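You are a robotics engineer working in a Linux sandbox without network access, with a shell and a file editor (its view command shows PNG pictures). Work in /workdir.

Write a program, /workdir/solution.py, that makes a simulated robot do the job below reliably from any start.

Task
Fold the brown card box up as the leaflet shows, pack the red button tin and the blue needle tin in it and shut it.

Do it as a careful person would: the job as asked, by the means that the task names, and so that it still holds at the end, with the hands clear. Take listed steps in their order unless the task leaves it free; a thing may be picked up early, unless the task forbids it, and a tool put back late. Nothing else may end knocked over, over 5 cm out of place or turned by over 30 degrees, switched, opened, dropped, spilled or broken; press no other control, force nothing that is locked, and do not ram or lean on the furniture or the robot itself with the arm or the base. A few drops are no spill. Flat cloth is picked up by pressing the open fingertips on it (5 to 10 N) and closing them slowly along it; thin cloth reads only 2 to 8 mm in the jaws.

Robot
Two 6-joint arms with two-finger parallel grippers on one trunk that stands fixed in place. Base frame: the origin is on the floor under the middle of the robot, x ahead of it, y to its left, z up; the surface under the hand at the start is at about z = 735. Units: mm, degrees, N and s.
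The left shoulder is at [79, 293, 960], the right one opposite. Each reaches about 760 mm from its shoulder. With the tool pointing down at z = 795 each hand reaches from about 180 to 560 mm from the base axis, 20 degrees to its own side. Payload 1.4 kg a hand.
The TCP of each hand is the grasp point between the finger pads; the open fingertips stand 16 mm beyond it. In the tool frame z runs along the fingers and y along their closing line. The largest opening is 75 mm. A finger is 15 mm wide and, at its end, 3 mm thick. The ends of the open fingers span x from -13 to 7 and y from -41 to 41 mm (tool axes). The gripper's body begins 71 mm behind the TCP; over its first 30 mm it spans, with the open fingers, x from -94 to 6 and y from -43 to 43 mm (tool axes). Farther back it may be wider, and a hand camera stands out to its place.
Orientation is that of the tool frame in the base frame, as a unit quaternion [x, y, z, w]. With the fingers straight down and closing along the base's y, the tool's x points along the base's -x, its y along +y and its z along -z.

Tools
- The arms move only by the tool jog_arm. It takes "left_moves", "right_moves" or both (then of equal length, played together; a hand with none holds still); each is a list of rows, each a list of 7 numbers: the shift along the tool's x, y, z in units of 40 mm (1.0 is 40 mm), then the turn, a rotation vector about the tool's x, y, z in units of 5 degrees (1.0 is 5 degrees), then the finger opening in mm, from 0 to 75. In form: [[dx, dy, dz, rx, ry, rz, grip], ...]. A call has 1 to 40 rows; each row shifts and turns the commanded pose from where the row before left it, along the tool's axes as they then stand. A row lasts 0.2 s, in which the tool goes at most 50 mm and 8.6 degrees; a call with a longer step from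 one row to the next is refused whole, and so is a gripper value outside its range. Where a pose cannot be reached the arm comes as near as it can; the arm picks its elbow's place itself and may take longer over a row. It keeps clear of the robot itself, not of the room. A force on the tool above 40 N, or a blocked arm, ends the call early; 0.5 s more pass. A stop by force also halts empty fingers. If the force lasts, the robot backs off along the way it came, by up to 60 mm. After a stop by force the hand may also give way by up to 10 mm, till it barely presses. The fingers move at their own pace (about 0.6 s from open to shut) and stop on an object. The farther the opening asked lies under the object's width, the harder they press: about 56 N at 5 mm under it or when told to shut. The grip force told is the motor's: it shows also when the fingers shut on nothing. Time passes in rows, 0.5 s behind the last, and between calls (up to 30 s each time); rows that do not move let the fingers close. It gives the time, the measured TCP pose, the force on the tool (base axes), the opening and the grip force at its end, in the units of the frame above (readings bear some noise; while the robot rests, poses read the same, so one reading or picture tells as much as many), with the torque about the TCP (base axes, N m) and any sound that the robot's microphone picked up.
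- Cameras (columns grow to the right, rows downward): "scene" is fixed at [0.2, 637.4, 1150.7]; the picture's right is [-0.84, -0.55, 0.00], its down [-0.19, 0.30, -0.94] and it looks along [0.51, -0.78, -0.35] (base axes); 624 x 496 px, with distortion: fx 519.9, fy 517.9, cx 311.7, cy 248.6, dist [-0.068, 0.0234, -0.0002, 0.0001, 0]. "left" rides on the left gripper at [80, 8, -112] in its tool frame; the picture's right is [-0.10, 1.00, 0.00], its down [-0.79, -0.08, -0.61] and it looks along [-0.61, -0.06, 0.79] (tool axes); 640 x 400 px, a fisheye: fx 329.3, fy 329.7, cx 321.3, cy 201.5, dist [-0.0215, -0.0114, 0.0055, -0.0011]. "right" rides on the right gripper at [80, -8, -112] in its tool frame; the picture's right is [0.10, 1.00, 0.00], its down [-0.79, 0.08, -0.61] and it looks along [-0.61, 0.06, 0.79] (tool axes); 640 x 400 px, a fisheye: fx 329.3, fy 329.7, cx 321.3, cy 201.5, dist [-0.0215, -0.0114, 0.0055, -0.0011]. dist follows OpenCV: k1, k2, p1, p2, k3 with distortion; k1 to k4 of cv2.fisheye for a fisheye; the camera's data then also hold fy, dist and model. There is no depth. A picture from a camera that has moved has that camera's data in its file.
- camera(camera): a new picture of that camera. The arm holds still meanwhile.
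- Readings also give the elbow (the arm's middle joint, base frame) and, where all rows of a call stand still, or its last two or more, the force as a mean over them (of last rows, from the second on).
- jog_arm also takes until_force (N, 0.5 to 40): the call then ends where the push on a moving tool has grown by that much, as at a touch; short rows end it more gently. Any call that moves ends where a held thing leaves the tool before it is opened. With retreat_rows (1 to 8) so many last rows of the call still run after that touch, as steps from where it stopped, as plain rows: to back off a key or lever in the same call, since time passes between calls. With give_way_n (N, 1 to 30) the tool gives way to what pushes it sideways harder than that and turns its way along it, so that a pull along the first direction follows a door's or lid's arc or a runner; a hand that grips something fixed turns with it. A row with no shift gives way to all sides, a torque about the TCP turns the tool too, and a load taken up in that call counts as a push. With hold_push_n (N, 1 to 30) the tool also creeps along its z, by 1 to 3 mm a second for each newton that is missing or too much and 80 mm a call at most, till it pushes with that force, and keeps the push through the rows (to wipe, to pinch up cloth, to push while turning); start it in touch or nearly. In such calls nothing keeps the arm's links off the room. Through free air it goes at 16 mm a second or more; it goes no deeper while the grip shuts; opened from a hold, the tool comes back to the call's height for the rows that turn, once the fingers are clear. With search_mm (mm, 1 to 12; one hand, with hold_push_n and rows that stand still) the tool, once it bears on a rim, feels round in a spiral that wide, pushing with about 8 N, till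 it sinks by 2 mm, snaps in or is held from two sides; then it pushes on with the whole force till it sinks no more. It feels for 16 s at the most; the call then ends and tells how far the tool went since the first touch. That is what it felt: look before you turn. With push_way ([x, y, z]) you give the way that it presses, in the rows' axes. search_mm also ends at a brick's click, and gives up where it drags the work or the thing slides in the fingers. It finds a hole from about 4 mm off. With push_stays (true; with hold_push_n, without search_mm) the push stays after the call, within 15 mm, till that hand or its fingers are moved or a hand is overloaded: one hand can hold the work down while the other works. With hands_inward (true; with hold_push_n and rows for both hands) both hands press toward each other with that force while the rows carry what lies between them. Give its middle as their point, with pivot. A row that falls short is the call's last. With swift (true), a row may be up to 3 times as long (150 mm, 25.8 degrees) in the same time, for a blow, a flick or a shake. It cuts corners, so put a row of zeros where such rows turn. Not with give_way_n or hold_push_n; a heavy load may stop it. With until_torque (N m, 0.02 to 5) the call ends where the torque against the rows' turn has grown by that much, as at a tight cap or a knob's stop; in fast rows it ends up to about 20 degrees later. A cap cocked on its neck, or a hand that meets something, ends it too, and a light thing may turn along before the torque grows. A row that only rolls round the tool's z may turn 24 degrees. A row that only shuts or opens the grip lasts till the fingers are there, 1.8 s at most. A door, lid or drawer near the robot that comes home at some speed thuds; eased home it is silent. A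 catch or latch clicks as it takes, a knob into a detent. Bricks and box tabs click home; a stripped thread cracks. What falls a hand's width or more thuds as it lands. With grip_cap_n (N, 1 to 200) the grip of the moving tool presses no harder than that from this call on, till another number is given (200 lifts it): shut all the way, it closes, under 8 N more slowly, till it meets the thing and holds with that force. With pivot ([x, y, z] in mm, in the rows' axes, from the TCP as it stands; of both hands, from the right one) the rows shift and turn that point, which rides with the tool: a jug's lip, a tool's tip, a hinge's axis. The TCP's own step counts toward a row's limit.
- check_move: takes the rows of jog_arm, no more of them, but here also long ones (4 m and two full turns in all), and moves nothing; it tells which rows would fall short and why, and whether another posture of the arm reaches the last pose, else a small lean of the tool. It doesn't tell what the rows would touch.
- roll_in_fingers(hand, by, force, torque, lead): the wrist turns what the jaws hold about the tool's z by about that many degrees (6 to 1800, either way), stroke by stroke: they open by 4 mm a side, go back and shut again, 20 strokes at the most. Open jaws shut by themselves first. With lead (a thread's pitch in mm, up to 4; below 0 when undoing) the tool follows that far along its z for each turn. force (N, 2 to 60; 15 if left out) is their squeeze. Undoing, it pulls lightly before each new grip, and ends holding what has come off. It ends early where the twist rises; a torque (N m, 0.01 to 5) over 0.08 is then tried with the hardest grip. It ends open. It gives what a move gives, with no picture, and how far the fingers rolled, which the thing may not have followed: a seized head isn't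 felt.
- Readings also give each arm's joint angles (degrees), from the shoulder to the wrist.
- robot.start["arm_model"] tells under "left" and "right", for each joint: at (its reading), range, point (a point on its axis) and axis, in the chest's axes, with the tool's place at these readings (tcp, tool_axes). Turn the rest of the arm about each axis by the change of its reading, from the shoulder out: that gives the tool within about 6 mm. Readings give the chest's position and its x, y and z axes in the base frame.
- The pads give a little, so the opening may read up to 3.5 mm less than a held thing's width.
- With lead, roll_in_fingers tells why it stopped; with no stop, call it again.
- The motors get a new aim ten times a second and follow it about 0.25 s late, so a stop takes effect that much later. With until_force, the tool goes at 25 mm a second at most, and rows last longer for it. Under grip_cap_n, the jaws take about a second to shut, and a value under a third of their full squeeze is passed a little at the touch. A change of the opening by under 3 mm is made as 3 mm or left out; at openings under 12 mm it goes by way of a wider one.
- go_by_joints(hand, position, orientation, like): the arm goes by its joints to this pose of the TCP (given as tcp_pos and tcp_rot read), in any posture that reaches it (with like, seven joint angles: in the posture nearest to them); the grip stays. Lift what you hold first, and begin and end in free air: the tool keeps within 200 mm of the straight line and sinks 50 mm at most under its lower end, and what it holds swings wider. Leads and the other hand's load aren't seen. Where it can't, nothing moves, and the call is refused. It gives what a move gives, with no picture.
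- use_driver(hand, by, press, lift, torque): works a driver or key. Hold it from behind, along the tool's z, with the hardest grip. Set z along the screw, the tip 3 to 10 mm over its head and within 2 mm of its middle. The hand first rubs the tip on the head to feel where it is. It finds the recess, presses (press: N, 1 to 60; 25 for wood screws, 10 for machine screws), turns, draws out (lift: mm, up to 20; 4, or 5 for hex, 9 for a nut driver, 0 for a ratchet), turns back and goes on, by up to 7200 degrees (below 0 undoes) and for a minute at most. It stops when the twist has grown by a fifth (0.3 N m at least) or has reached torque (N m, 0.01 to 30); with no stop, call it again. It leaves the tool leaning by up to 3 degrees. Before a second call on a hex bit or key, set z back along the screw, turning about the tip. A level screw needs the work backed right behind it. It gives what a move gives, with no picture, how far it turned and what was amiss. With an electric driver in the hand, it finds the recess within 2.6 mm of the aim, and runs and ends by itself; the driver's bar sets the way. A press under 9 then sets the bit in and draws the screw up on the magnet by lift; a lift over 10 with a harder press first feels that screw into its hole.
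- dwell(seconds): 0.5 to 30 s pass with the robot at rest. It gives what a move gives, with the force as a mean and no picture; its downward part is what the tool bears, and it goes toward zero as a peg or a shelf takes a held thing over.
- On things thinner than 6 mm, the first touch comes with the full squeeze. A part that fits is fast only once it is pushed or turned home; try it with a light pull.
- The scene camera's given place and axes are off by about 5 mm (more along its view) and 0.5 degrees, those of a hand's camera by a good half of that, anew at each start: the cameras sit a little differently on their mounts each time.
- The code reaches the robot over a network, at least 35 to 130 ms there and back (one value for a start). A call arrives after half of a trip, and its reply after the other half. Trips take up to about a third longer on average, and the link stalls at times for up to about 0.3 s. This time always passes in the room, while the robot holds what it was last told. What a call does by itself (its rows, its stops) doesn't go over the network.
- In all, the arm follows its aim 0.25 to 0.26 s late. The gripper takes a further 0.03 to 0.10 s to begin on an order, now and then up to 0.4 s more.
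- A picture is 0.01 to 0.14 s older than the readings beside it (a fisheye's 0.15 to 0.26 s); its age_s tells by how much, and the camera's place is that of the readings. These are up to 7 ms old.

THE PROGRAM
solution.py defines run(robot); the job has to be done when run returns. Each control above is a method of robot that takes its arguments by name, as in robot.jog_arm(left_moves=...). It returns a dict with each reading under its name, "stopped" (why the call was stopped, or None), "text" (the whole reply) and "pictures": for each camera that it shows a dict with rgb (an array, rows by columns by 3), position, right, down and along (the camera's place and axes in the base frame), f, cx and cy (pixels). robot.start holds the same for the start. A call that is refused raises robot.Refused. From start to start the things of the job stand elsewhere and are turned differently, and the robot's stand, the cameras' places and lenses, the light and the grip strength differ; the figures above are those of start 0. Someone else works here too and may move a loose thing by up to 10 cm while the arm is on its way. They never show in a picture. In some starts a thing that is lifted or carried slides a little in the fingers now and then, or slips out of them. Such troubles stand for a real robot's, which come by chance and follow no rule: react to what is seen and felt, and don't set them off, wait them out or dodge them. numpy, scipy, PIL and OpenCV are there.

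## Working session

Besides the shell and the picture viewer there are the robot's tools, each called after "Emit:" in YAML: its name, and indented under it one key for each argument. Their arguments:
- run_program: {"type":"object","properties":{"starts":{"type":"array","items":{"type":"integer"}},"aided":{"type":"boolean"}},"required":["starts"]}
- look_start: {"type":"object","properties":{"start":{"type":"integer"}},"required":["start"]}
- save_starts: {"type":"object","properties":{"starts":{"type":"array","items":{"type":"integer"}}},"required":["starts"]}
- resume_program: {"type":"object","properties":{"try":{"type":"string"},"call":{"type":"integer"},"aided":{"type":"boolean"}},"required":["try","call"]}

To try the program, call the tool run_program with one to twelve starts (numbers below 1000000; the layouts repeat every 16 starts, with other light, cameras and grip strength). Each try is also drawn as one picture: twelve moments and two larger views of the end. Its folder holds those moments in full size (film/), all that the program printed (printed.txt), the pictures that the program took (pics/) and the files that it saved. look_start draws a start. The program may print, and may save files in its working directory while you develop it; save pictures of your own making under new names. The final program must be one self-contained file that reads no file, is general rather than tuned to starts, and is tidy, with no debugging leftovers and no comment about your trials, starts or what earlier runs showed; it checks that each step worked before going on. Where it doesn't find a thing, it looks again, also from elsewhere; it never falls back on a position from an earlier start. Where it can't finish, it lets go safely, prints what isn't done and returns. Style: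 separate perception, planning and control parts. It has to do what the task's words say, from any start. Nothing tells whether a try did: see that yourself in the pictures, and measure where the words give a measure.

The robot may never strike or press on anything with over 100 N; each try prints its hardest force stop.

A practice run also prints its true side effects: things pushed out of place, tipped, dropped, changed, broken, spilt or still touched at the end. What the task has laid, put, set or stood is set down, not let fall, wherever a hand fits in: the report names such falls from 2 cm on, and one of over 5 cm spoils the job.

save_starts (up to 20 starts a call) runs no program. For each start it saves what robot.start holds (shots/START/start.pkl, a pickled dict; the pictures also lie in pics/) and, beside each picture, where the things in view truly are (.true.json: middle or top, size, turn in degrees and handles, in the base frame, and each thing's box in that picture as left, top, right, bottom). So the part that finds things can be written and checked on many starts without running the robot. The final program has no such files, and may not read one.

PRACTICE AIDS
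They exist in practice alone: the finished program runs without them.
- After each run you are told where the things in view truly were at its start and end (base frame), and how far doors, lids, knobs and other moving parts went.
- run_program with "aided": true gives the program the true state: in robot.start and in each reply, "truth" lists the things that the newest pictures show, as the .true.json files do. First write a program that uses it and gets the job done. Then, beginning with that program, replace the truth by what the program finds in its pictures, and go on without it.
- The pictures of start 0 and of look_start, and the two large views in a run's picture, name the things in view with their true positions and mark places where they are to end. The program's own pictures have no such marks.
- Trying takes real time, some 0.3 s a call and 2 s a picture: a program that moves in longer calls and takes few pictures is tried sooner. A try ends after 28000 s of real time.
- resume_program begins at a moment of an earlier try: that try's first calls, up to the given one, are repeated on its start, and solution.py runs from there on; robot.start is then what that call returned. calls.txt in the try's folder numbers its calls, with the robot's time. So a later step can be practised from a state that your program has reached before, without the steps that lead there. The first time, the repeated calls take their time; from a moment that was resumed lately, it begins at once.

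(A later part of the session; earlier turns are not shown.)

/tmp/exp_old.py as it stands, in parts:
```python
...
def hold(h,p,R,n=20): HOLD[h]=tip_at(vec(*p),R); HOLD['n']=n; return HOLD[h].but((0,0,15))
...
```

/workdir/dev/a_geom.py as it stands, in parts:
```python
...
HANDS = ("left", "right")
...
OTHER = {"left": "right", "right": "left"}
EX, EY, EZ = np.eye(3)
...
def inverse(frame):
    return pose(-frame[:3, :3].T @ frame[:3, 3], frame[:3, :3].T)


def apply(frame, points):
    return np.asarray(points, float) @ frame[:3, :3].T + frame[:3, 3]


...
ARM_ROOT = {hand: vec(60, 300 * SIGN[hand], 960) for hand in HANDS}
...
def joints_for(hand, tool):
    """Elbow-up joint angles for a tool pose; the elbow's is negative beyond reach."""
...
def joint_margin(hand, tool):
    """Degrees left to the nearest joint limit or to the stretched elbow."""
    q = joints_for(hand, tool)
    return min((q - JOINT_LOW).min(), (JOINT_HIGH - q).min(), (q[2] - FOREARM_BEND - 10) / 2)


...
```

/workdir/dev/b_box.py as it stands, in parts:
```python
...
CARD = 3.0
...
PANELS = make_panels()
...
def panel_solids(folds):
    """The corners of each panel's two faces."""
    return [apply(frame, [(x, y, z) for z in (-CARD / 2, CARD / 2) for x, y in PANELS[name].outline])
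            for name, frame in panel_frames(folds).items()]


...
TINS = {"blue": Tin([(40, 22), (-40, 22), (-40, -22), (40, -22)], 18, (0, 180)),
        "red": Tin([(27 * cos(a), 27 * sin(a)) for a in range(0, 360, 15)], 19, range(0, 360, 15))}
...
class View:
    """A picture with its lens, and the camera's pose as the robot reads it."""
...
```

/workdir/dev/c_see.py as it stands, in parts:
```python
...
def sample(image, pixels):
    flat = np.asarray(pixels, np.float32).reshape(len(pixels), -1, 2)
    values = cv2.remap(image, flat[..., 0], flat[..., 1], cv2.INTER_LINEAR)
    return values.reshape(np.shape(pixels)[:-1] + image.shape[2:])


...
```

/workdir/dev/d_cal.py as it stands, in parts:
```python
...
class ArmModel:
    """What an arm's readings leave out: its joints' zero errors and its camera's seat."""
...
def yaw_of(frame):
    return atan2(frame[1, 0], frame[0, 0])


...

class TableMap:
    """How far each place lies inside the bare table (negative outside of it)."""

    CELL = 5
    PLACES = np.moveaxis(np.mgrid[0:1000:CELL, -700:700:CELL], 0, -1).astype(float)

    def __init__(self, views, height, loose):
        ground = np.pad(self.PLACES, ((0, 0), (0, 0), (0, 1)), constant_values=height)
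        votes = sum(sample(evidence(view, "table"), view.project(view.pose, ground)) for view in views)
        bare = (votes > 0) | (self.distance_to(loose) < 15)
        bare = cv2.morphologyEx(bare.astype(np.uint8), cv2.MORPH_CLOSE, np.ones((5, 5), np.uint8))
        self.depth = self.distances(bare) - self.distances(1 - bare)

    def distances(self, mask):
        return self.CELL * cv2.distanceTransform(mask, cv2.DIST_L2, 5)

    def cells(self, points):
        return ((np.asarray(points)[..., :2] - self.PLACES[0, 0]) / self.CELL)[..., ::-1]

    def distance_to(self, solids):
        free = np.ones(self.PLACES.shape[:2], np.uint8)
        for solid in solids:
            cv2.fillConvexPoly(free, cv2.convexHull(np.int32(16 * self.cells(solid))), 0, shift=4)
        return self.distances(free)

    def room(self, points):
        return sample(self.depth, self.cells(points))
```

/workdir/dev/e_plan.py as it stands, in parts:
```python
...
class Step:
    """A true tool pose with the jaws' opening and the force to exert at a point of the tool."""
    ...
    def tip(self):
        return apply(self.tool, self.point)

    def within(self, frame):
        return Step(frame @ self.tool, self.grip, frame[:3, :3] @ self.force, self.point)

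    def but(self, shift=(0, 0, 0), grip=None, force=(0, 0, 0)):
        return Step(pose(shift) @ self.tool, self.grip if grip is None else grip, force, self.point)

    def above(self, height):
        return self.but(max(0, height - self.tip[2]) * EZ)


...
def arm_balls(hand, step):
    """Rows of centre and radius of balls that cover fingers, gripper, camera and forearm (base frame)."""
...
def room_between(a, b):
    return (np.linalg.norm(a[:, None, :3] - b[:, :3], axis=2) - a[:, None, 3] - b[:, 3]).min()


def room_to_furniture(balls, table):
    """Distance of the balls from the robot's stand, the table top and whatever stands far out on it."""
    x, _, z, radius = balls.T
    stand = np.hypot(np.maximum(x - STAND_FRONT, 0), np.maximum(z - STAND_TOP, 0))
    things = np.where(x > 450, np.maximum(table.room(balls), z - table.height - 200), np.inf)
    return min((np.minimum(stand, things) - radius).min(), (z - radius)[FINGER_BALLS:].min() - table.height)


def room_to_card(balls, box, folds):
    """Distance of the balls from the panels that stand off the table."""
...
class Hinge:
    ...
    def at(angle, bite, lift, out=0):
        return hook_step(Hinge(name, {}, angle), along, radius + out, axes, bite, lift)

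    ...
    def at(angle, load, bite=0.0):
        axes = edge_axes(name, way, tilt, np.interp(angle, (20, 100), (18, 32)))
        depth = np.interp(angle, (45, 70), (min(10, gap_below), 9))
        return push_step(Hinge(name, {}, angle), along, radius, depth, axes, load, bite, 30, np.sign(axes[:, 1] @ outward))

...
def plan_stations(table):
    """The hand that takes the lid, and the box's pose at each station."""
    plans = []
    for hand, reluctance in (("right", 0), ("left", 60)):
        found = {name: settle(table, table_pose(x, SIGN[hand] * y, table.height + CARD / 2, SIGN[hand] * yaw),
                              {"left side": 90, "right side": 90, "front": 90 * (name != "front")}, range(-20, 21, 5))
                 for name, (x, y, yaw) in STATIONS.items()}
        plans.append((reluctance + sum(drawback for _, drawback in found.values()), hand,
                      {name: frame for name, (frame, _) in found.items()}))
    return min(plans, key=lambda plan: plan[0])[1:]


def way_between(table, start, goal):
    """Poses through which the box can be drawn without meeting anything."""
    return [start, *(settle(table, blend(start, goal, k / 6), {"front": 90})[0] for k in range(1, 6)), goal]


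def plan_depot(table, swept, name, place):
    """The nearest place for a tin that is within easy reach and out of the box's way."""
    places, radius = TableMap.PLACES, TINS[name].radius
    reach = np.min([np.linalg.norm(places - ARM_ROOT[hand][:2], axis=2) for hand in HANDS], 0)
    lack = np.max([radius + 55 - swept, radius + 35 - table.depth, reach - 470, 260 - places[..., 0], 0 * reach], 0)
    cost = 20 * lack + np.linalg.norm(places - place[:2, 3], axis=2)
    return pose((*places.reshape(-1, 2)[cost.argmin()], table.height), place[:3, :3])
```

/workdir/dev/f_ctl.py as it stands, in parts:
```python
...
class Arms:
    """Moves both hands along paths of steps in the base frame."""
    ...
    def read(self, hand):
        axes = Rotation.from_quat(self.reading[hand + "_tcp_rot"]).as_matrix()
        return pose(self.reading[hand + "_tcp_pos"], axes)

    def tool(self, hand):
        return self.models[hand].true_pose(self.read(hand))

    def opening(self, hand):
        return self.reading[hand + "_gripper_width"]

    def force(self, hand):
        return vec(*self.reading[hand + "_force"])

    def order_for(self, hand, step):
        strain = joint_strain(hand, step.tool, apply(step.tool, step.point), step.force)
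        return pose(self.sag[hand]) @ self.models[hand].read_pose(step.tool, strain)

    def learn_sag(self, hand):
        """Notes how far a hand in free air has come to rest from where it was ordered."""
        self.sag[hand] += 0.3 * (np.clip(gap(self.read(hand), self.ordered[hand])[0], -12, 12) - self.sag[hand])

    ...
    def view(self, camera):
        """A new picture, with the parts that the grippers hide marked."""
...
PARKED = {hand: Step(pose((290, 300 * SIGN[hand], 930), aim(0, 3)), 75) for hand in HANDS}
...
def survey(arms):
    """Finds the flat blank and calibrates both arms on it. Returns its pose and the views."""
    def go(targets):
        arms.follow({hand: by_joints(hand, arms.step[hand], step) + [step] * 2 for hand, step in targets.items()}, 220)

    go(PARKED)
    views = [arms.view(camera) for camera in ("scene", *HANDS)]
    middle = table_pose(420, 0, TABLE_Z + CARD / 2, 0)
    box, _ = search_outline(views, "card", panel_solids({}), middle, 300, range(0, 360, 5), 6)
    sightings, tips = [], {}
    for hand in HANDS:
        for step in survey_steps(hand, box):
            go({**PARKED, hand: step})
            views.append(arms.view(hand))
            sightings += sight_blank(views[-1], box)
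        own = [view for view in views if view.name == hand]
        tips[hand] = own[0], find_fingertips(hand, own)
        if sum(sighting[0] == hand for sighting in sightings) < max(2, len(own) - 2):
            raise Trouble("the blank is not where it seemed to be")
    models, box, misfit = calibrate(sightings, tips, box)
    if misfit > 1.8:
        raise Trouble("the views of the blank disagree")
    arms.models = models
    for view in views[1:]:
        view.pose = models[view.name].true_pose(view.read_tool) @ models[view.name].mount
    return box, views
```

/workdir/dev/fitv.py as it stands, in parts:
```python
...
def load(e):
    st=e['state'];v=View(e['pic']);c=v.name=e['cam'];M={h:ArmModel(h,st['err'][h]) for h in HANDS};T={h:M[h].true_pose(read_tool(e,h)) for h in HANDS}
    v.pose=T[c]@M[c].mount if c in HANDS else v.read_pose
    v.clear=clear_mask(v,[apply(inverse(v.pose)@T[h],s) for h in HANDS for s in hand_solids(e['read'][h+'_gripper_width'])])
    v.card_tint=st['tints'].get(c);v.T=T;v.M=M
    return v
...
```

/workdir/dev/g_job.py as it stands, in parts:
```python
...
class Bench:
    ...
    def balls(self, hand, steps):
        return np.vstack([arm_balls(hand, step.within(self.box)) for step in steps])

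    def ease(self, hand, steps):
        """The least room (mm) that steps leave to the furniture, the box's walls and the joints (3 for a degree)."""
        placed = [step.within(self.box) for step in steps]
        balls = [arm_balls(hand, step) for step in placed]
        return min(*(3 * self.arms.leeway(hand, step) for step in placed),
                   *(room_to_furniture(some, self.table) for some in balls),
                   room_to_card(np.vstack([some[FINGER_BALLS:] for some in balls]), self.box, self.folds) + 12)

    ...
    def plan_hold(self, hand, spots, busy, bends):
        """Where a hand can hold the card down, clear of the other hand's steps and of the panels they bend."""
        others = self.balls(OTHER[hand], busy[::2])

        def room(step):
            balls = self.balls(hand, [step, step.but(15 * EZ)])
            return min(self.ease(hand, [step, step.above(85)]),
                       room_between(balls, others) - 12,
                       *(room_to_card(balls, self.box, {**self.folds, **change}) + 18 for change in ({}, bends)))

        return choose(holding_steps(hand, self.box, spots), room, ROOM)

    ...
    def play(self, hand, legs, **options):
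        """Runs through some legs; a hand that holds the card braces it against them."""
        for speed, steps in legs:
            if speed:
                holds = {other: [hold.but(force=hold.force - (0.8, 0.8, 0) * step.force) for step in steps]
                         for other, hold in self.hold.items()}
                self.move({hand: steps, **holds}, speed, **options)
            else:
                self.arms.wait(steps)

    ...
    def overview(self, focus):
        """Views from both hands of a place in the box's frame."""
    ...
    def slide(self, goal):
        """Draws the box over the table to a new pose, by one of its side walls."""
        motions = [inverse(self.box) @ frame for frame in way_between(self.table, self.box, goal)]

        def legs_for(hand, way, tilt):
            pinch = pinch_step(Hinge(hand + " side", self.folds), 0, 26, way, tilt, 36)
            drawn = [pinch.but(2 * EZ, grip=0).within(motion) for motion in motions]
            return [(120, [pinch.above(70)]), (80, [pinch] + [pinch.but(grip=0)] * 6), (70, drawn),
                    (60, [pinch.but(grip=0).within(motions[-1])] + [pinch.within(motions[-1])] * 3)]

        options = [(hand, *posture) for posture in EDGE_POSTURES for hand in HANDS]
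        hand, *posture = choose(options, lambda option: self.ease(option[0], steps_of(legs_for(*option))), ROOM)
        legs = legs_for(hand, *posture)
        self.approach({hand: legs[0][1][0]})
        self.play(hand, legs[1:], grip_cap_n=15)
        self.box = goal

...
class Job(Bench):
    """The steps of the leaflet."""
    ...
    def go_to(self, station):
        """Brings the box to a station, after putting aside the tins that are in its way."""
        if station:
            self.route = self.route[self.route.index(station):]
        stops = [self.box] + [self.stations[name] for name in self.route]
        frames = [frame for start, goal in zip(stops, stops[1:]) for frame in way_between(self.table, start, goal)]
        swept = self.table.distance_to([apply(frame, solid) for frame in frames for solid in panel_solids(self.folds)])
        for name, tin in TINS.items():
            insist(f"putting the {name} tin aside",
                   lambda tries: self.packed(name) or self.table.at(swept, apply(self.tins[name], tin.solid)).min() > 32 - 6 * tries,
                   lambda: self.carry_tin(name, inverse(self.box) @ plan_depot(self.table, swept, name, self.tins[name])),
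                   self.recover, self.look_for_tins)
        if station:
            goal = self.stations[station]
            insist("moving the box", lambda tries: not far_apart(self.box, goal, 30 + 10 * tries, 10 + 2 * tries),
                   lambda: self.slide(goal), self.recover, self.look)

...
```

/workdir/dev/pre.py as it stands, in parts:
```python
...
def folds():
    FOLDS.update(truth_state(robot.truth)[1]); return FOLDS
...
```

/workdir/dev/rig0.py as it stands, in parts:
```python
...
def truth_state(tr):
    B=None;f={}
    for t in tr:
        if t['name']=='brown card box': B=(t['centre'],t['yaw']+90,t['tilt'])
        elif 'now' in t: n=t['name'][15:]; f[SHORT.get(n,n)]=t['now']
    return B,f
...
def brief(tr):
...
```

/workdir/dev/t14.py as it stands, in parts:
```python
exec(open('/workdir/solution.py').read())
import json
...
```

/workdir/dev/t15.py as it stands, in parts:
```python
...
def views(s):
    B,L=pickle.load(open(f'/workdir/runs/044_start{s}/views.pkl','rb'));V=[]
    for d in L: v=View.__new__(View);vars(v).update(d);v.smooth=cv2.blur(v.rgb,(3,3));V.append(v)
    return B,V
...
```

```bash
cd /workdir && python3 - <<'E'
p='/workdir/dev/d_cal.py';s=open(p).read()
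s=s.replace('''class TableMap:''','''def find_tins(views, height):
    return {name: find_tin(views, name, (420, 0, height), 480)[0] for name in TINS}


class TableMap:''').replace('''        ground = np.pad(self.PLACES''','''        self.height = height
        ground = np.pad(self.PLACES''').replace('''    def room(self, points):
        return sample(self.depth, self.cells(points))
''','''    def at(self, chart, points):
        return sample(chart, self.cells(points))

    def room(self, points):
        return self.at(self.depth, points)
''')
open(p,'w').write(s)
p='/workdir/dev/f_ctl.py';s=open(p).read()
s=s.replace('Returns its pose and the views.','Returns its pose, those of the tins and a map of the table.').replace('''    return box, views
''','''    height = box[2, 3] - CARD / 2
    tins = find_tins(views, height)
    loose = [apply(box, solid) for solid in panel_solids({})] + [apply(tins[n], 1.3 * TINS[n].solid) for n in TINS]
    return box, tins, TableMap(views, height, loose)
''').replace("self.sag[hand] += 0.3 *","self.sag[hand] += 0.4 *")
open(p,'w').write(s)
E
cat > dev/h_dev.py <<'E'
import pickle, time, os, sys, contextlib, traceback, copy
def ab(k): return ''.join(w[0] for w in k.split()) if ' ' in k else k
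class Tap:
    """dev wrapper: counts calls, keeps truth"""
    def __init__(s,r): s.r=r; s.start=r.start; s.Refused=r.Refused; s.n=0; s.last=r.start; s.truth=r.start.get('truth'); s.folds={}; s.things={}; s.note()
    def note(s):
        if s.truth: s.folds.update(truth_state(s.truth)[1]); s.things.update({t['name']:t for t in s.truth})
    def __getattr__(s,name):
        def f(**kw):
            s.n+=1
            o=getattr(s.r,name)(**kw); s.truth=o.get('truth',s.truth); s.note()
            if name!='camera':
                s.last=o
                extra=[l[:150] for l in o['text'].split('\n') if l and not l.startswith(('clock','left_','right_','chest','left joints allow','right joints allow')) and 'stops so far' not in l]
                if extra: print('!!',s.n,extra)
            return o
        return f
J=None;STATES={};LOG=[];STAGE=0
def save():
    STATES[robot.n]=copy.deepcopy(dict(stage=STAGE,job={k:v for k,v in vars(J).items() if k not in('arms','table','hold')},hold={h:vars(s) for h,s in J.hold.items()},
        arms={k:getattr(J.arms,k) for k in('ordered','sag','table_tints')},err={h:J.arms.models[h].errors for h in HANDS},step={h:vars(J.arms.step[h]) for h in HANDS}));STATES['table']=vars(J.table)
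def restore(A,name):
    global STAGE
    d,n=name.split('/');S=pickle.load(open('/workdir/runs/'+d+'/states.pkl','rb'));st=S[int(n)];robot.n=int(n);STAGE=st['stage']
    vars(A).update(st['arms']);A.models={h:ArmModel(h,st['err'][h]) for h in HANDS};A.step={h:Step(**st['step'][h]) for h in HANDS}
    T=TableMap.__new__(TableMap);vars(T).update(S['table']);J=DevJob(A,st['job']['box'],st['job']['tins'],T);vars(J).update(st['job']);J.hold={h:Step(**s) for h,s in st['hold'].items()}
    return J
def say(*hands):
    A=J.arms;out=''
    for h in hands:
        s=A.step[h];I=inverse(J.frames[h]);p=apply(I@A.tool(h),s.point)
        out+=f"{h[0]} {p} e{p-apply(I,s.tip)} F{np.round(A.force(h)@J.box[:3,:3]).astype(int)} "+(f'w{A.opening(h)}/{A.reading[h+"_finger_force"]}N ' if abs(A.opening(h)-s.grip)>1 else '')
    print('    ',robot.n,' '.join(out.split()),brief(robot.truth or []))
def log(kind,views,**k):
    LOG.append(dict(kind=kind,n=robot.n,stage=STAGE,views=[{a:(np.uint8(x) if a=='clear' else x) for a,x in vars(v).items() if a!='smooth'} for v in views],true=dict(robot.folds),things=dict(robot.things),**k))
def truly(): t=robot.things.get('brown card box');return '<%d %d y%d>'%(*t['centre'][:2],t['yaw']+90) if t else ''
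_read_box=read_box
def read_box(views,box,folds,guesses):
    log('look',views,box=box,folds=dict(folds),guesses=[dict(g) for g in guesses]);t=time.process_time()
    B,F,q=_read_box(views,box,folds,guesses);T=robot.folds
    show=[k for k in F if k in guesses[0] or abs(F[k]-T.get(k,F[k]))>5 or abs(F[k]-folds[k])>5]
    print(f'LOOK {robot.n} t{robot.last["clock"]:.0f} [{B[0,3]:.0f} {B[1,3]:.0f} y{yaw_of(B):.0f}]{truly()} q{q:.2f}',*[f'{ab(k)}={F[k]:.0f}'+(f'/{T[k]:.0f}' if k in T else '') for k in show])
    if TRUTH: F.update({k:v*(abs(v)>1) for k,v in T.items()})
    return B,F,q
_find_tin=find_tin
def find_tin(views,name,near,reach):
    if len(views)<8: log('tin',views,name=name,near=near,reach=reach)
    P,f=_find_tin(views,name,near,reach);t=robot.things.get({'red':'red button tin','blue':'blue needle tin'}[name])
    print(f'  tin {robot.n} {name} {P[:2,3]} y{yaw_of(P):.0f} fit {f:.2f}',t and (t['centre'],t['yaw'],t['tilt']) or '');return P,f
class DevJob(Job):
    split=99
    def move(s,paths,speed,**o):
        for k in range(0,max(map(len,paths.values())),s.split):
            Job.move(s,{h:p[k:k+s.split] for h,p in paths.items()},speed,**o);say(*[h for h in paths if h not in s.hold]);save()
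    def plan_hold(s,hand,spots,busy,bends):
        h=Job.plan_hold(s,hand,spots,busy,bends)
        print(f'  plan {OTHER[hand][0]} ease {s.ease(OTHER[hand],busy):.0f} z{busy[0].tool[:3,2]}; hold {h.tip[:2]} ease {s.ease(hand,[h]):.0f} apart {room_between(s.balls(hand,[h]),s.balls(OTHER[hand],busy)):.0f} card {room_to_card(s.balls(hand,[h]),s.box,{**s.folds,**bends}):.0f}');return h
    def locate(s,view):
        if DRY: s.frames[view]=s.box;return
        log('locate',[view],box=s.box,folds=dict(s.folds),tool=s.arms.tool(view.name))
        p,S=Job.locate(s,view);print('  locate',robot.n,view.name[0],p[:4],f'{(S.sure>.4).sum()}/{len(S.sure)}')
    def look(s,*a):
        if DRY:
            s.overview(np.zeros(3));print('LOOK',robot.n,round(robot.last['clock']),s.box[:2,3],round(yaw_of(s.box)));return []
        v=Job.look(s,*a);save();return v
    def look_for_tins(s):
        if DRY: return
        Job.look_for_tins(s);save();print('TINS',robot.n)
    def carry_tin(s,name,goal,*a):
        print('  carry',name,apply(s.box,goal[:3,3]));Job.carry_tin(s,name,goal,*a)
        if DRY: s.tins[name]=s.box@goal
def stages(last=99):
    global STAGE
    print('stations',J.lid_hand,[(k,v[:2,3],round(yaw_of(v))) for k,v in J.stations.items()])
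    for STAGE,f in list(enumerate(J.stages()))[STAGE:last+1]: f()
    print('DONE')
def main(): stages()
def run(r):
    global J,robot
    t=time.time()
    with open('out.txt','w') as fh, contextlib.redirect_stdout(fh):
        try:
            robot=Tap(r); A=Arms(robot)
            J=restore(A,RESUME) if RESUME else DevJob(A,*survey(A));save()
            main()
        except Exception: print(traceback.format_exc(-3))
        print('real %.0f cpu %.0f'%(time.time()-t,time.process_time()))
    pickle.dump(LOG,open('log.pkl','wb'));pickle.dump(STATES,open('states.pkl','wb'))
RESUME=None;DRY=False;TRUTH=True
E
cat > dev/dry.py <<'E'
# runs solution.py against a perfect fake robot to catch errors and print plan margins: dry.py start
import os,pickle,sys
os.makedirs('/tmp/dry',exist_ok=True);os.chdir('/tmp/dry')
exec(compile(open('/workdir/solution.py').read(),'solution.py','exec'));DRY=True
S=int(sys.argv[1])
class Fake:
    Refused=KeyError;t=0
    start=pickle.load(open(f'/workdir/shots/{S}/start.pkl','rb'))
    def reply(s):
        o=dict(s.start,clock=s.t,stopped=None,text='heard: click' if STAGE==6 else '',truth=[])
        for h in HANDS:
            T=J.arms.ordered[h];o[h+'_tcp_pos']=T[:3,3];o[h+'_tcp_rot']=Rotation.from_matrix(T[:3,:3]).as_quat();o[h+'_gripper_width']=W[0]
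        return o
    def jog_arm(s,**k): s.t+=.5+.2*len(k.get('left_moves') or k['right_moves']);return s.reply()
    def dwell(s,seconds): s.t+=seconds;return s.reply()
_send=Arms.send;W=[0]
def send(s,orders,o):
    for h,p in orders.items():
        m=min(p,key=lambda e:joint_margin(h,e[0]))[0]
        if joint_margin(h,m)<1: print('  MARGIN',robot.n,h,joints_for(h,m))
    P={h:[arm_balls(h,Step(*e)) for e in orders.get(h) or [(s.ordered[h],s.step[h].grip)]*len(p)] for h in HANDS}
    r=min(map(room_between,*P.values()));f=min(room_to_furniture(b,J.table) for h in HANDS for b in P[h])
    if min(r,f)<8: print('  CLOSE',robot.n,round(r),round(f))
    _send(s,orders,o)
def find_tin(v,name,*a): W[0]=TINS[name].width;return J.tins[name],1
def survey(A):
    B,L=pickle.load(open(f'/workdir/runs/044_start{S}/views.pkl','rb'));V=[]
    for d in L: v=View.__new__(View);vars(v).update(d);v.smooth=cv2.blur(v.rgb,(3,3));V.append(v)
    z=B[2,3]-1.5;T={n:_find_tin(V,n,(420,0,z),480)[0] for n in TINS};A.step=dict(PARKED);A.ordered={h:PARKED[h].tool for h in HANDS}
    return B,T,TableMap(V,z,[apply(B,q) for q in panel_solids({})]+[apply(T[n],1.3*TINS[n].solid) for n in T])
Arms.send=send;Arms.view=lambda s,c:c;say=lambda *h:None
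run(Fake());print(''.join(l for l in open('out.txt') if 'click' not in l))
E
cat > mk.sh <<'E'
cd /workdir; cat dev/a_geom.py dev/b_box.py dev/c_see.py dev/d_cal.py dev/rig0.py dev/e_plan.py dev/f_ctl.py dev/g_job.py dev/h_dev.py - > solution.py
E
sh mk.sh </dev/null; python3 dev/dry.py 10 | tr -s ' '
```

```text
stations right [('ears', array([390., 0.]), 0), ('front', array([430., 0.]), -55), ('wings', array([370., 0.]), 0), ('lid', array([400., 60.]), -68)]
 carry blue [ 380. -310. 732.5]
 carry red [465. 305. 732.5]
 plan l ease 67 z[ 0.3 -0.2 -1. ]; hold [ 0. -25.] ease 58 apart 34 card 52
LOOK 41 76 [422.7 2.3] -26
 plan r ease 67 z[ 0.3 0.2 -1. ]; hold [ 0. 25.] ease 18 apart 27 card -2
 CLOSE 47 5 42
LOOK 58 110 [422.7 2.3] -26
LOOK 67 124 [390. 0.] 0
 plan l ease 28 z[ 0.1 -0.6 -0.8]; hold [ 45. -30.] ease 37 apart 34 card 16
LOOK 77 149 [390. 0.] 0
 plan l ease 31 z[ 0.3 -0.5 -0.8]; hold [-35. -30.] ease 25 apart 58 card 13
LOOK 87 179 [390. 0.] 0
 plan r ease 28 z[ 0.1 0.6 -0.8]; hold [45. 30.] ease 37 apart 34 card 12
LOOK 97 204 [390. 0.] 0
 plan r ease 31 z[ 0.3 0.5 -0.8]; hold [-35. 30.] ease 30 apart 38 card 4
LOOK 107 228 [390. 0.] 0
LOOK 116 243 [430. 0.] -55
 plan l ease 65 z[ 0.2 0.3 -1. ]; hold [50. 0.] ease 39 apart 47 card 14
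LOOK 127 261 [430. 0.] -55
 plan l ease 60 z[ 0.5 0.3 -0.8]; hold [50. 0.] ease 34 apart 31 card -0
LOOK 143 295 [430. 0.] -55
LOOK 152 311 [370. 0.] 0
 plan l ease 47 z[ 0.2 -0.5 -0.8]; hold [-35. -30.] ease 28 apart 23 card -5
LOOK 162 333 [370. 0.] 0
 plan r ease 47 z[ 0.2 0.5 -0.8]; hold [-35. 30.] ease 28 apart 23 card -5
LOOK 172 356 [370. 0.] 0
 plan l ease 22 z[ 0.3 -0.2 -1. ]; hold [190. -40.] ease 58 apart 38 card 47
LOOK 189 388 [370. 0.] 0
 plan r ease 22 z[ 0.3 0.2 -1. ]; hold [190. 40.] ease 19 apart 26 card 1
LOOK 206 424 [370. 0.] 0
LOOK 215 442 [400. 60.] -68
 plan r ease 67 z[-0.2 0.3 -1. ]; hold [140. 0.] ease 24 apart 47 card 12
LOOK 232 481 [400. 60.] -68
 plan r ease 62 z[-0.4 0. -0.9]; hold [-20. 0.] ease 19 apart 27 card 0
LOOK 243 504 [400. 60.] -68
 plan r ease 32 z[-0.6 0.3 -0.8]; hold [-20. 0.] ease 30 apart 42 card 5
LOOK 253 532 [400. 60.] -68
 carry blue [373.1 49.1 735.5]
 carry red [431.5 72.7 735.5]
LOOK 298 621 [400. 60.] -68
DONE
real 9 cpu 9
```

```bash
cd /workdir && for s in 2 3 12 13; do echo "== $s"; python3 dev/dry.py $s | tr -s ' ' | grep -v LOOK | awk '/plan/{if($4>=15 && $(NF-2)>=15)next}{print}' | cut -c1-200; done
```

```text
== 2
stations right [('ears', array([370., 0.]), 0), ('front', array([430., 0.]), -55), ('wings', array([350., 0.]), 0), ('lid', array([400., 60.]), -68)]
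 carry blue [ 280. -230. 732.4]
 CLOSE 35 6 47
 plan l ease 11 z[ 0.1 -0.6 -0.8]; hold [ 45. -30.] ease 37 apart 34 card 16
 plan r ease 11 z[ 0.1 0.6 -0.8]; hold [45. 30.] ease 37 apart 34 card 12
 carry blue [373.1 49.1 735.4]
 carry red [431.5 72.7 735.4]
DONE
real 8 cpu 9

== 3
stations left [('ears', array([400., -10.]), 0), ('front', array([430., 0.]), 55), ('wings', array([380., -30.]), 0), ('lid', array([400., -60.]), 63)]
 carry blue [ 265. -315. 731.5]
 carry red [ 510. -290. 731.5]
putting the red tin aside: the red tin is out of reach
Traceback (most recent call last):
 File "solution.py", line 1636, in <lambda>
 File "solution.py", line 1854, in carry_tin
 File "solution.py", line 1550, in carry_tin
Trouble: the red tin is out of reach

During handling of the above exception, another exception occurred:

Traceback (most recent call last):
 File "solution.py", line 1612, in recover
 File "solution.py", line 1287, in back_off
 File "solution.py", line 1795, in f
AttributeError: 'Fake' object has no attribute 'go_by_joints'

real 3 cpu 3

== 12
stations right [('ears', array([390., 0.]), 0), ('front', array([430., 0.]), -55), ('wings', array([380., 0.]), 0), ('lid', array([400., 60.]), -68)]
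 carry blue [ 380. -310. 733.4]
 carry red [450. 315. 733.4]
 CLOSE 29 7 45
 CLOSE 30 2 46
 CLOSE 194 -4 49
 CLOSE 195 -9 50
 carry blue [373.1 49.1 736.4]
 carry red [431.5 72.7 736.4]
DONE
real 9 cpu 9

== 13
stations right [('ears', array([390., 0.]), 0), ('front', array([430., 0.]), -55), ('wings', array([380., 0.]), 0), ('lid', array([400., 60.]), -68)]
 carry blue [ 380. -310. 732.6]
 carry red [410. 330. 732.6]
 CLOSE 46 0 46
 CLOSE 47 -4 46
 CLOSE 194 -4 49
 CLOSE 195 -9 50
 carry blue [373.1 49.1 735.6]
 carry red [431.5 72.7 735.6]
DONE
real 9 cpu 9
```

```bash
cd /workdir && python3 - <<'E'
p='/workdir/dev/e_plan.py';s=open(p).read()
s=s.replace('''    plans = []
    for hand, reluctance in (("right", 0), ("left", 60)):''','''    plans = []
    walls = {name: 90 for name in PANELS if name.endswith(("side", "ear"))}
    for hand, reluctance in (("right", 0), ("left", 200)):''').replace('''{"left side": 90, "right side": 90, "front": 90 * (name != "front")}''','''{**walls, "front": 90 * (name != "front")}''')
s=s.replace('''    reach = np.min([np.linalg.norm(places - ARM_ROOT[hand][:2], axis=2) for hand in HANDS], 0)
    lack = np.max([radius + 55 - swept, radius + 35 - table.depth, reach - 470, 260 - places[..., 0], 0 * reach], 0)
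    cost = 20 * lack + np.linalg.norm(places - place[:2, 3], axis=2)
''','''    reach = np.linalg.norm(places - ARM_ROOT["left" if place[1, 3] > 0 else "right"][:2], axis=2)
    lack = np.max([radius + 55 - swept, radius + 35 - table.depth, reach - 590, 260 - places[..., 0]], 0)
    cost = 20 * lack.clip(0) + (reach - 450).clip(0) + np.linalg.norm(places - place[:2, 3], axis=2)
''')
s=s.replace('''def way_between(table, start, goal):''','''def way_between(table, start, goal, folds):''').replace('''k / 6), {"front": 90})[0]''','''k / 6), {**folds, "front": 90})[0]''')
s=s.replace('''    def above(self, height):''','''    def braced(self, against):
        return self.but(force=self.force - (0.8, 0.8, 0) * against.force)

    def above(self, height):''')
open(p,'w').write(s)
p='/workdir/dev/g_job.py';s=open(p).read()
s=s.replace('way_between(self.table, self.box, goal)','way_between(self.table, self.box, goal, self.folds)').replace('way_between(self.table, start, goal)','way_between(self.table, start, goal, self.folds)')
s=s.replace('''[hold.but(force=hold.force - (0.8, 0.8, 0) * step.force) for step in steps]
                         for other''','''[hold.braced(step) for step in steps] for other''')
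s=s.replace('''        others = self.balls(OTHER[hand], busy[::2])

        def room(step):
            balls = self.balls(hand, [step, step.but(15 * EZ)])
            return min(self.ease(hand, [step, step.above(85)]),
                       room_between(balls, others) - 12,
''','''        def as_ordered(name, step):
            return arm_balls(name, Step(self.arms.order_for(name, step.within(self.box)), step.grip))

        others = self.balls(OTHER[hand], busy[::2])
        orders = [(step, as_ordered(OTHER[hand], step)) for step in busy[::2]]

        def room(step):
            balls = self.balls(hand, [step, step.but(15 * EZ)])
            return min(self.ease(hand, [step, step.above(85)]),
                       room_between(balls, others) - 12,
                       *(room_between(as_ordered(hand, step.braced(other)), order) + 12 for other, order in orders),
''')
open(p,'w').write(s)
E
sh mk.sh </dev/null; for s in 2 3 12 13; do echo "== $s"; python3 dev/dry.py $s | tr -s ' ' | grep -v LOOK | awk '/plan/{if($4>=15 && $(NF-2)>=15)next}{print}' | cut -c1-200; done
```

```text
== 2
stations right [('ears', array([370., 0.]), 0), ('front', array([430., 0.]), -55), ('wings', array([350., 0.]), 0), ('lid', array([400., 60.]), -68)]
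 carry blue [ 280. -230. 732.4]
 CLOSE 35 6 47
 plan l ease 11 z[ 0.1 -0.6 -0.8]; hold [ 45. -30.] ease 37 apart 34 card 16
 plan r ease 11 z[ 0.1 0.6 -0.8]; hold [45. 30.] ease 37 apart 34 card 12
 carry blue [373.1 49.1 735.4]
 carry red [431.5 72.7 735.4]
DONE
real 12 cpu 12

== 3
stations right [('ears', array([390., 0.]), 0), ('front', array([450., -20.]), -55), ('wings', array([350., -10.]), 0), ('lid', array([400., 50.]), -68)]
 carry blue [ 290. -265. 731.5]
 carry red [570. 195. 731.5]
 CLOSE 13 397 -11
 CLOSE 47 5 39
 plan r ease 13 z[-0.4 0.7 -0.6]; hold [-20. 0.] ease 30 apart 44 card 4
 carry blue [373.1 39.1 734.5]
 carry red [431.5 62.7 734.5]
 CLOSE 267 125 -12
DONE
real 13 cpu 13

== 12
stations right [('ears', array([390., 0.]), 0), ('front', array([430., 0.]), -55), ('wings', array([350., 0.]), 0), ('lid', array([400., 60.]), -68)]
 carry blue [ 380. -310. 733.4]
 carry red [450. 315. 733.4]
 carry blue [373.1 49.1 736.4]
 carry red [431.5 72.7 736.4]
DONE
real 12 cpu 13

== 13
stations right [('ears', array([390., 0.]), 0), ('front', array([430., 0.]), -55), ('wings', array([350., 0.]), 0), ('lid', array([400., 60.]), -68)]
 carry blue [ 380. -310. 732.6]
 carry red [410. 330. 732.6]
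 CLOSE 47 7 44
 carry blue [373.1 49.1 735.6]
 carry red [431.5 72.7 735.6]
DONE
real 12 cpu 13
```

Emit:
run_program:
  starts: [3,9,10,12]
  aided: true

```text
start 3: the program ran to its end; ended at 307 s after 182 calls; force stops 1, the hardest at 43 N; side effects: none; picture: runs/045_start3/film.png
truly, at the start (base frame, mm): brown card box middle [453.0, -28.0, 736.0], turned -121.0 degrees; red button tin middle [614.0, 155.0, 744.0], turned -143.0 degrees; brown card box inside top [454.0, -29.0, 738.0], turned -121.0 degrees; blue needle tin middle [301.0, -177.0, 744.0], turned -105.0 degrees; brown card box right front ear middle [313.0, -61.0, 736.0], turned to -0.0 degrees (shut 90.0, open 0.0); brown card box right side middle [401.0, -114.0, 736.0], turned to -0.0 degrees (shut 90.0, open 0.0); brown card box front wall middle [366.0, 25.0, 736.0], turned to -0.0 degrees (shut 90.0, open 0.0); brown card box wall top middle [342.0, 39.0, 736.0], turned to -0.0 degrees (shut 90.0, open 0.0); brown card box inner wall middle [318.0, 53.0, 736.0], turned to 0.0 degrees (shut 90.0, open 0.0); brown card box right back ear middle [487.0, -166.0, 736.0], turned to 0.0 degrees (shut 90.0, open 0.0); brown card box back wall middle [539.0, -80.0, 736.0], turned to -0.0 degrees (shut 90.0, open 0.0); brown card box left front ear middle [417.0, 112.0, 736.0], turned to -0.0 degrees (shut 90.0, open 0.0); brown card box left side middle [505.0, 59.0, 736.0], turned to -0.0 degrees (shut 90.0, open 0.0); brown card box right lid wing middle [578.0, -209.0, 736.0], turned to 0.0 degrees (shut 90.0, open 0.0); brown card box left back ear middle [591.0, 7.0, 736.0], turned to 0.0 degrees (shut 90.0, open 0.0); brown card box lid middle [622.0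, -129.0, 736.0], turned to 0.0 degrees (shut 90.0, open 0.0)
truly, at the end (base frame, mm): brown card box middle [458.0, -19.0, 737.0], turned -122.0 degrees; red button tin middle [567.0, 197.0, 744.0], turned -74.0 degrees; brown card box inside top [460.0, -20.0, 738.0], turned -122.0 degrees; blue needle tin middle [287.0, -263.0, 744.0], turned -106.0 degrees; brown card box left front ear middle [420.0, 108.0, 760.0], turned to -17.9 degrees (shut 90.0, open 0.0); brown card box front wall middle [373.0, 35.0, 737.0], turned to 0.0 degrees (shut 90.0, open 0.0); brown card box wall top middle [349.0, 50.0, 737.0], turned to -0.0 degrees (shut 90.0, open 0.0); brown card box left side middle [500.0, 46.0, 761.0], turned to 86.3 degrees (shut 90.0, open 0.0); brown card box inner wall middle [326.0, 65.0, 737.0], turned to -0.0 degrees (shut 90.0, open 0.0); brown card box right back ear middle [494.0, -150.0, 757.0], turned to -11.6 degrees (shut 90.0, open 0.0); brown card box right side middle [412.0, -92.0, 759.0], turned to 68.1 degrees (shut 90.0, open 0.0); brown card box right front ear middle [323.0, -41.0, 757.0], turned to -10.9 degrees (shut 90.0, open 0.0); brown card box right lid wing middle [579.0, -204.0, 737.0], turned to 0.0 degrees (shut 90.0, open 0.0); brown card box left back ear middle [588.0, 0.0, 760.0], turned to -17.9 degrees (shut 90.0, open 0.0); brown card box back wall middle [544.0, -74.0, 737.0], turned to -0.0 degrees (shut 90.0, open 0.0); brown card box lid middle [625.0, -125.0, 736.0], turned to -0.0 degrees (shut 90.0, open 0.0)
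truly, parts that move: brown card box right front ear turns from 90 (shut) to 0 (open) degrees: -0 at the start, -31.3 to -0 on the way, -10.9 at the end; brown card box right side turns from 90 (shut) to 0 (open) degrees: -0 at the start, -0 to 147.7 on the way, 68.1 at the end; brown card box front wall turns from 90 (shut) to 0 (open) degrees: -0 at the start, -0 to -0 on the way, 0 at the end; brown card box wall top turns from 90 (shut) to 0 (open) degrees: -0 at the start, -0 to -0 on the way, -0 at the end; brown card box inner wall turns from 90 (shut) to 0 (open) degrees: 0 at the start, 0 to 0 on the way, -0 at the end; brown card box right back ear turns from 90 (shut) to 0 (open) degrees: 0 at the start, -31.4 to 0 on the way, -11.6 at the end; brown card box back wall turns from 90 (shut) to 0 (open) degrees: -0 at the start, -0 to -0 on the way, -0 at the end; brown card box left front ear turns from 90 (shut) to 0 (open) degrees: -0 at the start, -41.6 to -0 on the way, -17.9 at the end

start 9: the program ran to its end; ended at 342 s after 212 calls; force stops 1, the hardest at 42 N; side effects: none; picture: runs/045_start9/film.png
truly, at the start (base frame, mm): brown card box middle [343.0, -89.0, 736.0], turned -82.0 degrees; red button tin middle [312.0, 124.0, 744.0], turned -109.0 degrees; brown card box inside top [344.0, -89.0, 738.0], turned -82.0 degrees; blue needle tin middle [298.0, -319.0, 744.0], turned -74.0 degrees; brown card box left front ear middle [227.0, -3.0, 736.0], turned to -0.0 degrees (shut 90.0, open 0.0); brown card box left side middle [329.0, 11.0, 736.0], turned to -0.0 degrees (shut 90.0, open 0.0); brown card box front wall middle [242.0, -103.0, 736.0], turned to -0.0 degrees (shut 90.0, open 0.0); brown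 card box wall top middle [215.0, -107.0, 736.0], turned to -0.0 degrees (shut 90.0, open 0.0); brown card box inner wall middle [187.0, -110.0, 736.0], turned to 0.0 degrees (shut 90.0, open 0.0); brown card box left back ear middle [428.0, 25.0, 736.0], turned to 0.0 degrees (shut 90.0, open 0.0); brown card box back wall middle [443.0, -75.0, 736.0], turned to -0.0 degrees (shut 90.0, open 0.0); brown card box right side middle [356.0, -189.0, 736.0], turned to -0.0 degrees (shut 90.0, open 0.0); brown card box right front ear middle [255.0, -203.0, 736.0], turned to -0.0 degrees (shut 90.0, open 0.0); brown card box right back ear middle [456.0, -175.0, 736.0], turned to 0.0 degrees (shut 90.0, open 0.0); brown card box left lid wing middle [529.0, 28.0, 736.0], turned to 0.0 degrees (shut 90.0, open 0.0); brown card box lid middle [538.0, -62.0, 736.0], turned to 0.0 degrees (shut 90.0, open 0.0)
truly, at the end (base frame, mm): brown card box middle [321.0, -15.0, 736.0], turned -91.0 degrees; red button tin middle [250.0, 291.0, 744.0], turned 126.0 degrees; brown card box inside top [323.0, -15.0, 738.0], turned -91.0 degrees; blue needle tin middle [298.0, -319.0, 744.0], turned -74.0 degrees; brown card box right front ear middle [224.0, -109.0, 761.0], turned to -39.2 degrees (shut 90.0, open 0.0); brown card box right side middle [320.0, -92.0, 761.0], turned to 88.6 degrees (shut 90.0, open 0.0); brown card box left front ear middle [220.0, 60.0, 761.0], turned to 4.7 degrees (shut 90.0, open 0.0); brown card box front wall middle [220.0, -14.0, 737.0], turned to 0.0 degrees (shut 90.0, open 0.0); brown card box wall top middle [192.0, -13.0, 737.0], turned to -0.0 degrees (shut 90.0, open 0.0); brown card box inner wall middle [165.0, -13.0, 737.0], turned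 to -0.0 degrees (shut 90.0, open 0.0); brown card box left side middle [322.0, 61.0, 761.0], turned to 90.6 degrees (shut 90.0, open 0.0); brown card box right back ear middle [415.0, -110.0, 761.0], turned to -39.2 degrees (shut 90.0, open 0.0); brown card box left back ear middle [415.0, 79.0, 761.0], turned to -44.0 degrees (shut 90.0, open 0.0); brown card box back wall middle [422.0, -16.0, 737.0], turned to 0.0 degrees (shut 90.0, open 0.0); brown card box right lid wing middle [520.0, -108.0, 737.0], turned to 0.0 degrees (shut 90.0, open 0.0); brown card box lid middle [518.0, -17.0, 737.0], turned to -0.0 degrees (shut 90.0, open 0.0)
truly, parts that move: brown card box left front ear turns from 90 (shut) to 0 (open) degrees: -0 at the start, -78.9 to 26 on the way, 4.7 at the end; brown card box left side turns from 90 (shut) to 0 (open) degrees: -0 at the start, -0 to 161.7 on the way, 90.6 at the end; brown card box front wall turns from 90 (shut) to 0 (open) degrees: -0 at the start, -0 to 0.2 on the way, 0 at the end; brown card box wall top turns from 90 (shut) to 0 (open) degrees: -0 at the start, -0 to -0 on the way, -0 at the end; brown card box inner wall turns from 90 (shut) to 0 (open) degrees: 0 at the start, 0 to 0 on the way, -0 at the end; brown card box left back ear turns from 90 (shut) to 0 (open) degrees: 0 at the start, -78.9 to 0 on the way, -44 at the end; brown card box back wall turns from 90 (shut) to 0 (open) degrees: -0 at the start, -0 to 0.2 on the way, 0 at the end; brown card box right side turns from 90 (shut) to 0 (open) degrees: -0 at the start, -0 to 159 on the way, 88.6 at the end

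start 10: the program ran to its end; ended at 307 s after 185 calls; force stops 1, the hardest at 42 N; side effects: blue needle tin was let fall 3 cm into its place; picture: runs/045_start10/film.png
truly, at the start (base frame, mm): brown card box middle [426.0, 3.0, 736.0], turned -116.0 degrees; red button tin middle [418.0, 220.0, 744.0], turned -57.0 degrees; brown card box inside top [428.0, 2.0, 738.0], turned -116.0 degrees; blue needle tin middle [421.0, -219.0, 744.0], turned -66.0 degrees; brown card box right side middle [382.0, -88.0, 736.0], turned to -0.0 degrees (shut 90.0, open 0.0); brown card box right front ear middle [290.0, -44.0, 736.0], turned to -0.0 degrees (shut 90.0, open 0.0); brown card box right back ear middle [473.0, -132.0, 736.0], turned to 0.0 degrees (shut 90.0, open 0.0); brown card box front wall middle [335.0, 47.0, 736.0], turned to -0.0 degrees (shut 90.0, open 0.0); small orange t-shirt middle [601.0, 568.0, 766.0], its own corners (two of the hem, then the upper outer ends) [[569.0, 557.0, 744.0], [595.0, 550.0, 736.0], [659.0, 482.0, 736.0], [574.0, 668.0, 737.0]], the middle of its top edge [645.0, 585.0, 737.0], 21% lying open; brown card box wall top middle [310.0, 59.0, 736.0], turned to -0.0 degrees (shut 90.0, open 0.0); brown card box inner wall middle [285.0, 71.0, 736.0], turned to 0.0 degrees (shut 90.0, open 0.0); brown card box back wall middle [517.0, -41.0, 736.0], turned to -0.0 degrees (shut 90.0, open 0.0); small folded t-shirt middle [408.0, 827.0, 766.0], turned -89.0 degrees; brown card box right lid wing middle [567.0, -166.0, 736.0], turned to 0.0 degrees (shut 90.0, open 0.0); small folded t-shirt middle [407.0, 830.0, 745.0], turned -91.0 degrees; brown card box left side middle [470.0, 94.0, 736.0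], turned to -0.0 degrees (shut 90.0, open 0.0)
truly, at the end (base frame, mm): brown card box middle [434.0, 11.0, 737.0], turned -118.0 degrees; red button tin middle [469.0, 302.0, 744.0], turned -75.0 degrees; brown card box inside top [436.0, 10.0, 738.0], turned -118.0 degrees; blue needle tin middle [397.0, -287.0, 744.0], turned -65.0 degrees; brown card box left front ear middle [392.0, 138.0, 761.0], turned to -36.7 degrees (shut 90.0, open 0.0); brown card box left side middle [470.0, 78.0, 761.0], turned to 90.7 degrees (shut 90.0, open 0.0); brown card box front wall middle [345.0, 57.0, 737.0], turned to 0.0 degrees (shut 90.0, open 0.0); brown card box wall top middle [320.0, 70.0, 737.0], turned to -0.0 degrees (shut 90.0, open 0.0); brown card box right side middle [394.0, -66.0, 759.0], turned to 66.6 degrees (shut 90.0, open 0.0); brown card box inner wall middle [295.0, 83.0, 737.0], turned to -0.0 degrees (shut 90.0, open 0.0); brown card box right back ear middle [482.0, -116.0, 757.0], turned to -9.5 degrees (shut 90.0, open 0.0); brown card box right front ear middle [302.0, -22.0, 757.0], turned to -9.0 degrees (shut 90.0, open 0.0); brown card box left back ear middle [562.0, 49.0, 761.0], turned to -36.7 degrees (shut 90.0, open 0.0); brown card box right lid wing middle [570.0, -163.0, 737.0], turned to 0.0 degrees (shut 90.0, open 0.0); brown card box back wall middle [524.0, -36.0, 737.0], turned to 0.0 degrees (shut 90.0, open 0.0); brown card box lid middle [609.0, -81.0, 736.0], turned to -0.0 degrees (shut 90.0, open 0.0)
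truly, parts that move: brown card box right side turns from 90 (shut) to 0 (open) degrees: -0 at the start, -0 to 146.4 on the way, 66.6 at the end; brown card box right front ear turns from 90 (shut) to 0 (open) degrees: -0 at the start, -27.9 to -0 on the way, -9 at the end; brown card box right back ear turns from 90 (shut) to 0 (open) degrees: 0 at the start, -27.9 to 0 on the way, -9.5 at the end; brown card box front wall turns from 90 (shut) to 0 (open) degrees: -0 at the start, -0 to 0.1 on the way, 0 at the end; brown card box wall top turns from 90 (shut) to 0 (open) degrees: -0 at the start, -0 to -0 on the way, -0 at the end; brown card box inner wall turns from 90 (shut) to 0 (open) degrees: 0 at the start, 0 to 0 on the way, -0 at the end; brown card box back wall turns from 90 (shut) to 0 (open) degrees: -0 at the start, -0 to -0 on the way, 0 at the end; brown card box right lid wing turns from 90 (shut) to 0 (open) degrees: 0 at the start, 0 to 0 on the way, 0 at the end

start 12: the program ran to its end; ended at 261 s after 161 calls; force stops 1, the hardest at 46 N; side effects: none; picture: runs/045_start12/film.png
truly, at the start (base frame, mm): brown card box middle [427.0, 3.0, 736.0], turned -53.0 degrees; red button tin middle [410.0, 262.0, 744.0], turned -70.0 degrees; brown card box inside top [429.0, 4.0, 738.0], turned -53.0 degrees; blue needle tin middle [398.0, -246.0, 744.0], turned -104.0 degrees; brown card box left side middle [366.0, 84.0, 736.0], turned to -0.0 degrees (shut 90.0, open 0.0); brown card box left back ear middle [446.0, 145.0, 736.0], turned to 0.0 degrees (shut 90.0, open 0.0); brown card box left front ear middle [285.0, 22.0, 736.0], turned to -0.0 degrees (shut 90.0, open 0.0); brown card box left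 lid wing middle [532.0, 197.0, 736.0], turned to 0.0 degrees (shut 90.0, open 0.0); brown card box back wall middle [508.0, 65.0, 736.0], turned to -0.0 degrees (shut 90.0, open 0.0); brown card box front wall middle [347.0, -58.0, 736.0], turned to -0.0 degrees (shut 90.0, open 0.0); brown card box lid middle [584.0, 123.0, 736.0], turned to 0.0 degrees (shut 90.0, open 0.0); brown card box wall top middle [324.0, -75.0, 736.0], turned to -0.0 degrees (shut 90.0, open 0.0); brown card box inner wall middle [302.0, -91.0, 736.0], turned to 0.0 degrees (shut 90.0, open 0.0); brown card box right side middle [488.0, -77.0, 736.0], turned to -0.0 degrees (shut 90.0, open 0.0); brown card box right back ear middle [568.0, -16.0, 736.0], turned to 0.0 degrees (shut 90.0, open 0.0); brown card box lid flap middle [657.0, 178.0, 736.0], turned to 0.0 degrees (shut 90.0, open 0.0)
truly, at the end (base frame, mm): brown card box middle [427.0, 2.0, 737.0], turned -53.0 degrees; red button tin middle [441.0, 315.0, 744.0], turned -56.0 degrees; brown card box inside top [429.0, 3.0, 738.0], turned -53.0 degrees; blue needle tin middle [370.0, -307.0, 744.0], turned -99.0 degrees; brown card box front wall middle [347.0, -59.0, 737.0], turned to 0.0 degrees (shut 90.0, open 0.0); brown card box wall top middle [324.0, -76.0, 737.0], turned to -0.0 degrees (shut 90.0, open 0.0); brown card box inner wall middle [303.0, -92.0, 737.0], turned to -0.0 degrees (shut 90.0, open 0.0); brown card box right front ear middle [407.0, -140.0, 737.0], turned to 0.1 degrees (shut 90.0, open 0.0); brown card box left back ear middle [452.0, 135.0, 757.0], turned to -13.0 degrees (shut 90.0, open 0.0); brown card box left front ear middle [291.0, 13.0, 757.0], turned to -12.2 degrees (shut 90.0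, open 0.0); brown card box left side middle [376.0, 70.0, 760.0], turned to 70.1 degrees (shut 90.0, open 0.0); brown card box right side middle [489.0, -78.0, 737.0], turned to 0.0 degrees (shut 90.0, open 0.0); brown card box left lid wing middle [532.0, 196.0, 737.0], turned to 0.0 degrees (shut 90.0, open 0.0); brown card box back wall middle [508.0, 64.0, 737.0], turned to -0.0 degrees (shut 90.0, open 0.0); brown card box right back ear middle [569.0, -17.0, 737.0], turned to 0.1 degrees (shut 90.0, open 0.0); brown card box lid middle [585.0, 122.0, 736.0], turned to 0.0 degrees (shut 90.0, open 0.0)
truly, parts that move: brown card box left side turns from 90 (shut) to 0 (open) degrees: -0 at the start, -0 to 148.7 on the way, 70.1 at the end; brown card box left back ear turns from 90 (shut) to 0 (open) degrees: 0 at the start, -33.9 to 0 on the way, -13 at the end; brown card box left front ear turns from 90 (shut) to 0 (open) degrees: -0 at the start, -33.7 to -0 on the way, -12.2 at the end; brown card box left lid wing turns from 90 (shut) to 0 (open) degrees: 0 at the start, 0 to 0 on the way, 0 at the end; brown card box back wall turns from 90 (shut) to 0 (open) degrees: -0 at the start, -0 to -0 on the way, -0 at the end; brown card box front wall turns from 90 (shut) to 0 (open) degrees: -0 at the start, -0 to 0.1 on the way, 0 at the end; brown card box lid turns from 90 (shut) to 0 (open) degrees: 0 at the start, 0 to 0 on the way, 0 at the end; brown card box wall top turns from 90 (shut) to 0 (open) degrees: -0 at the start, -0 to -0 on the way, -0 at the end
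```

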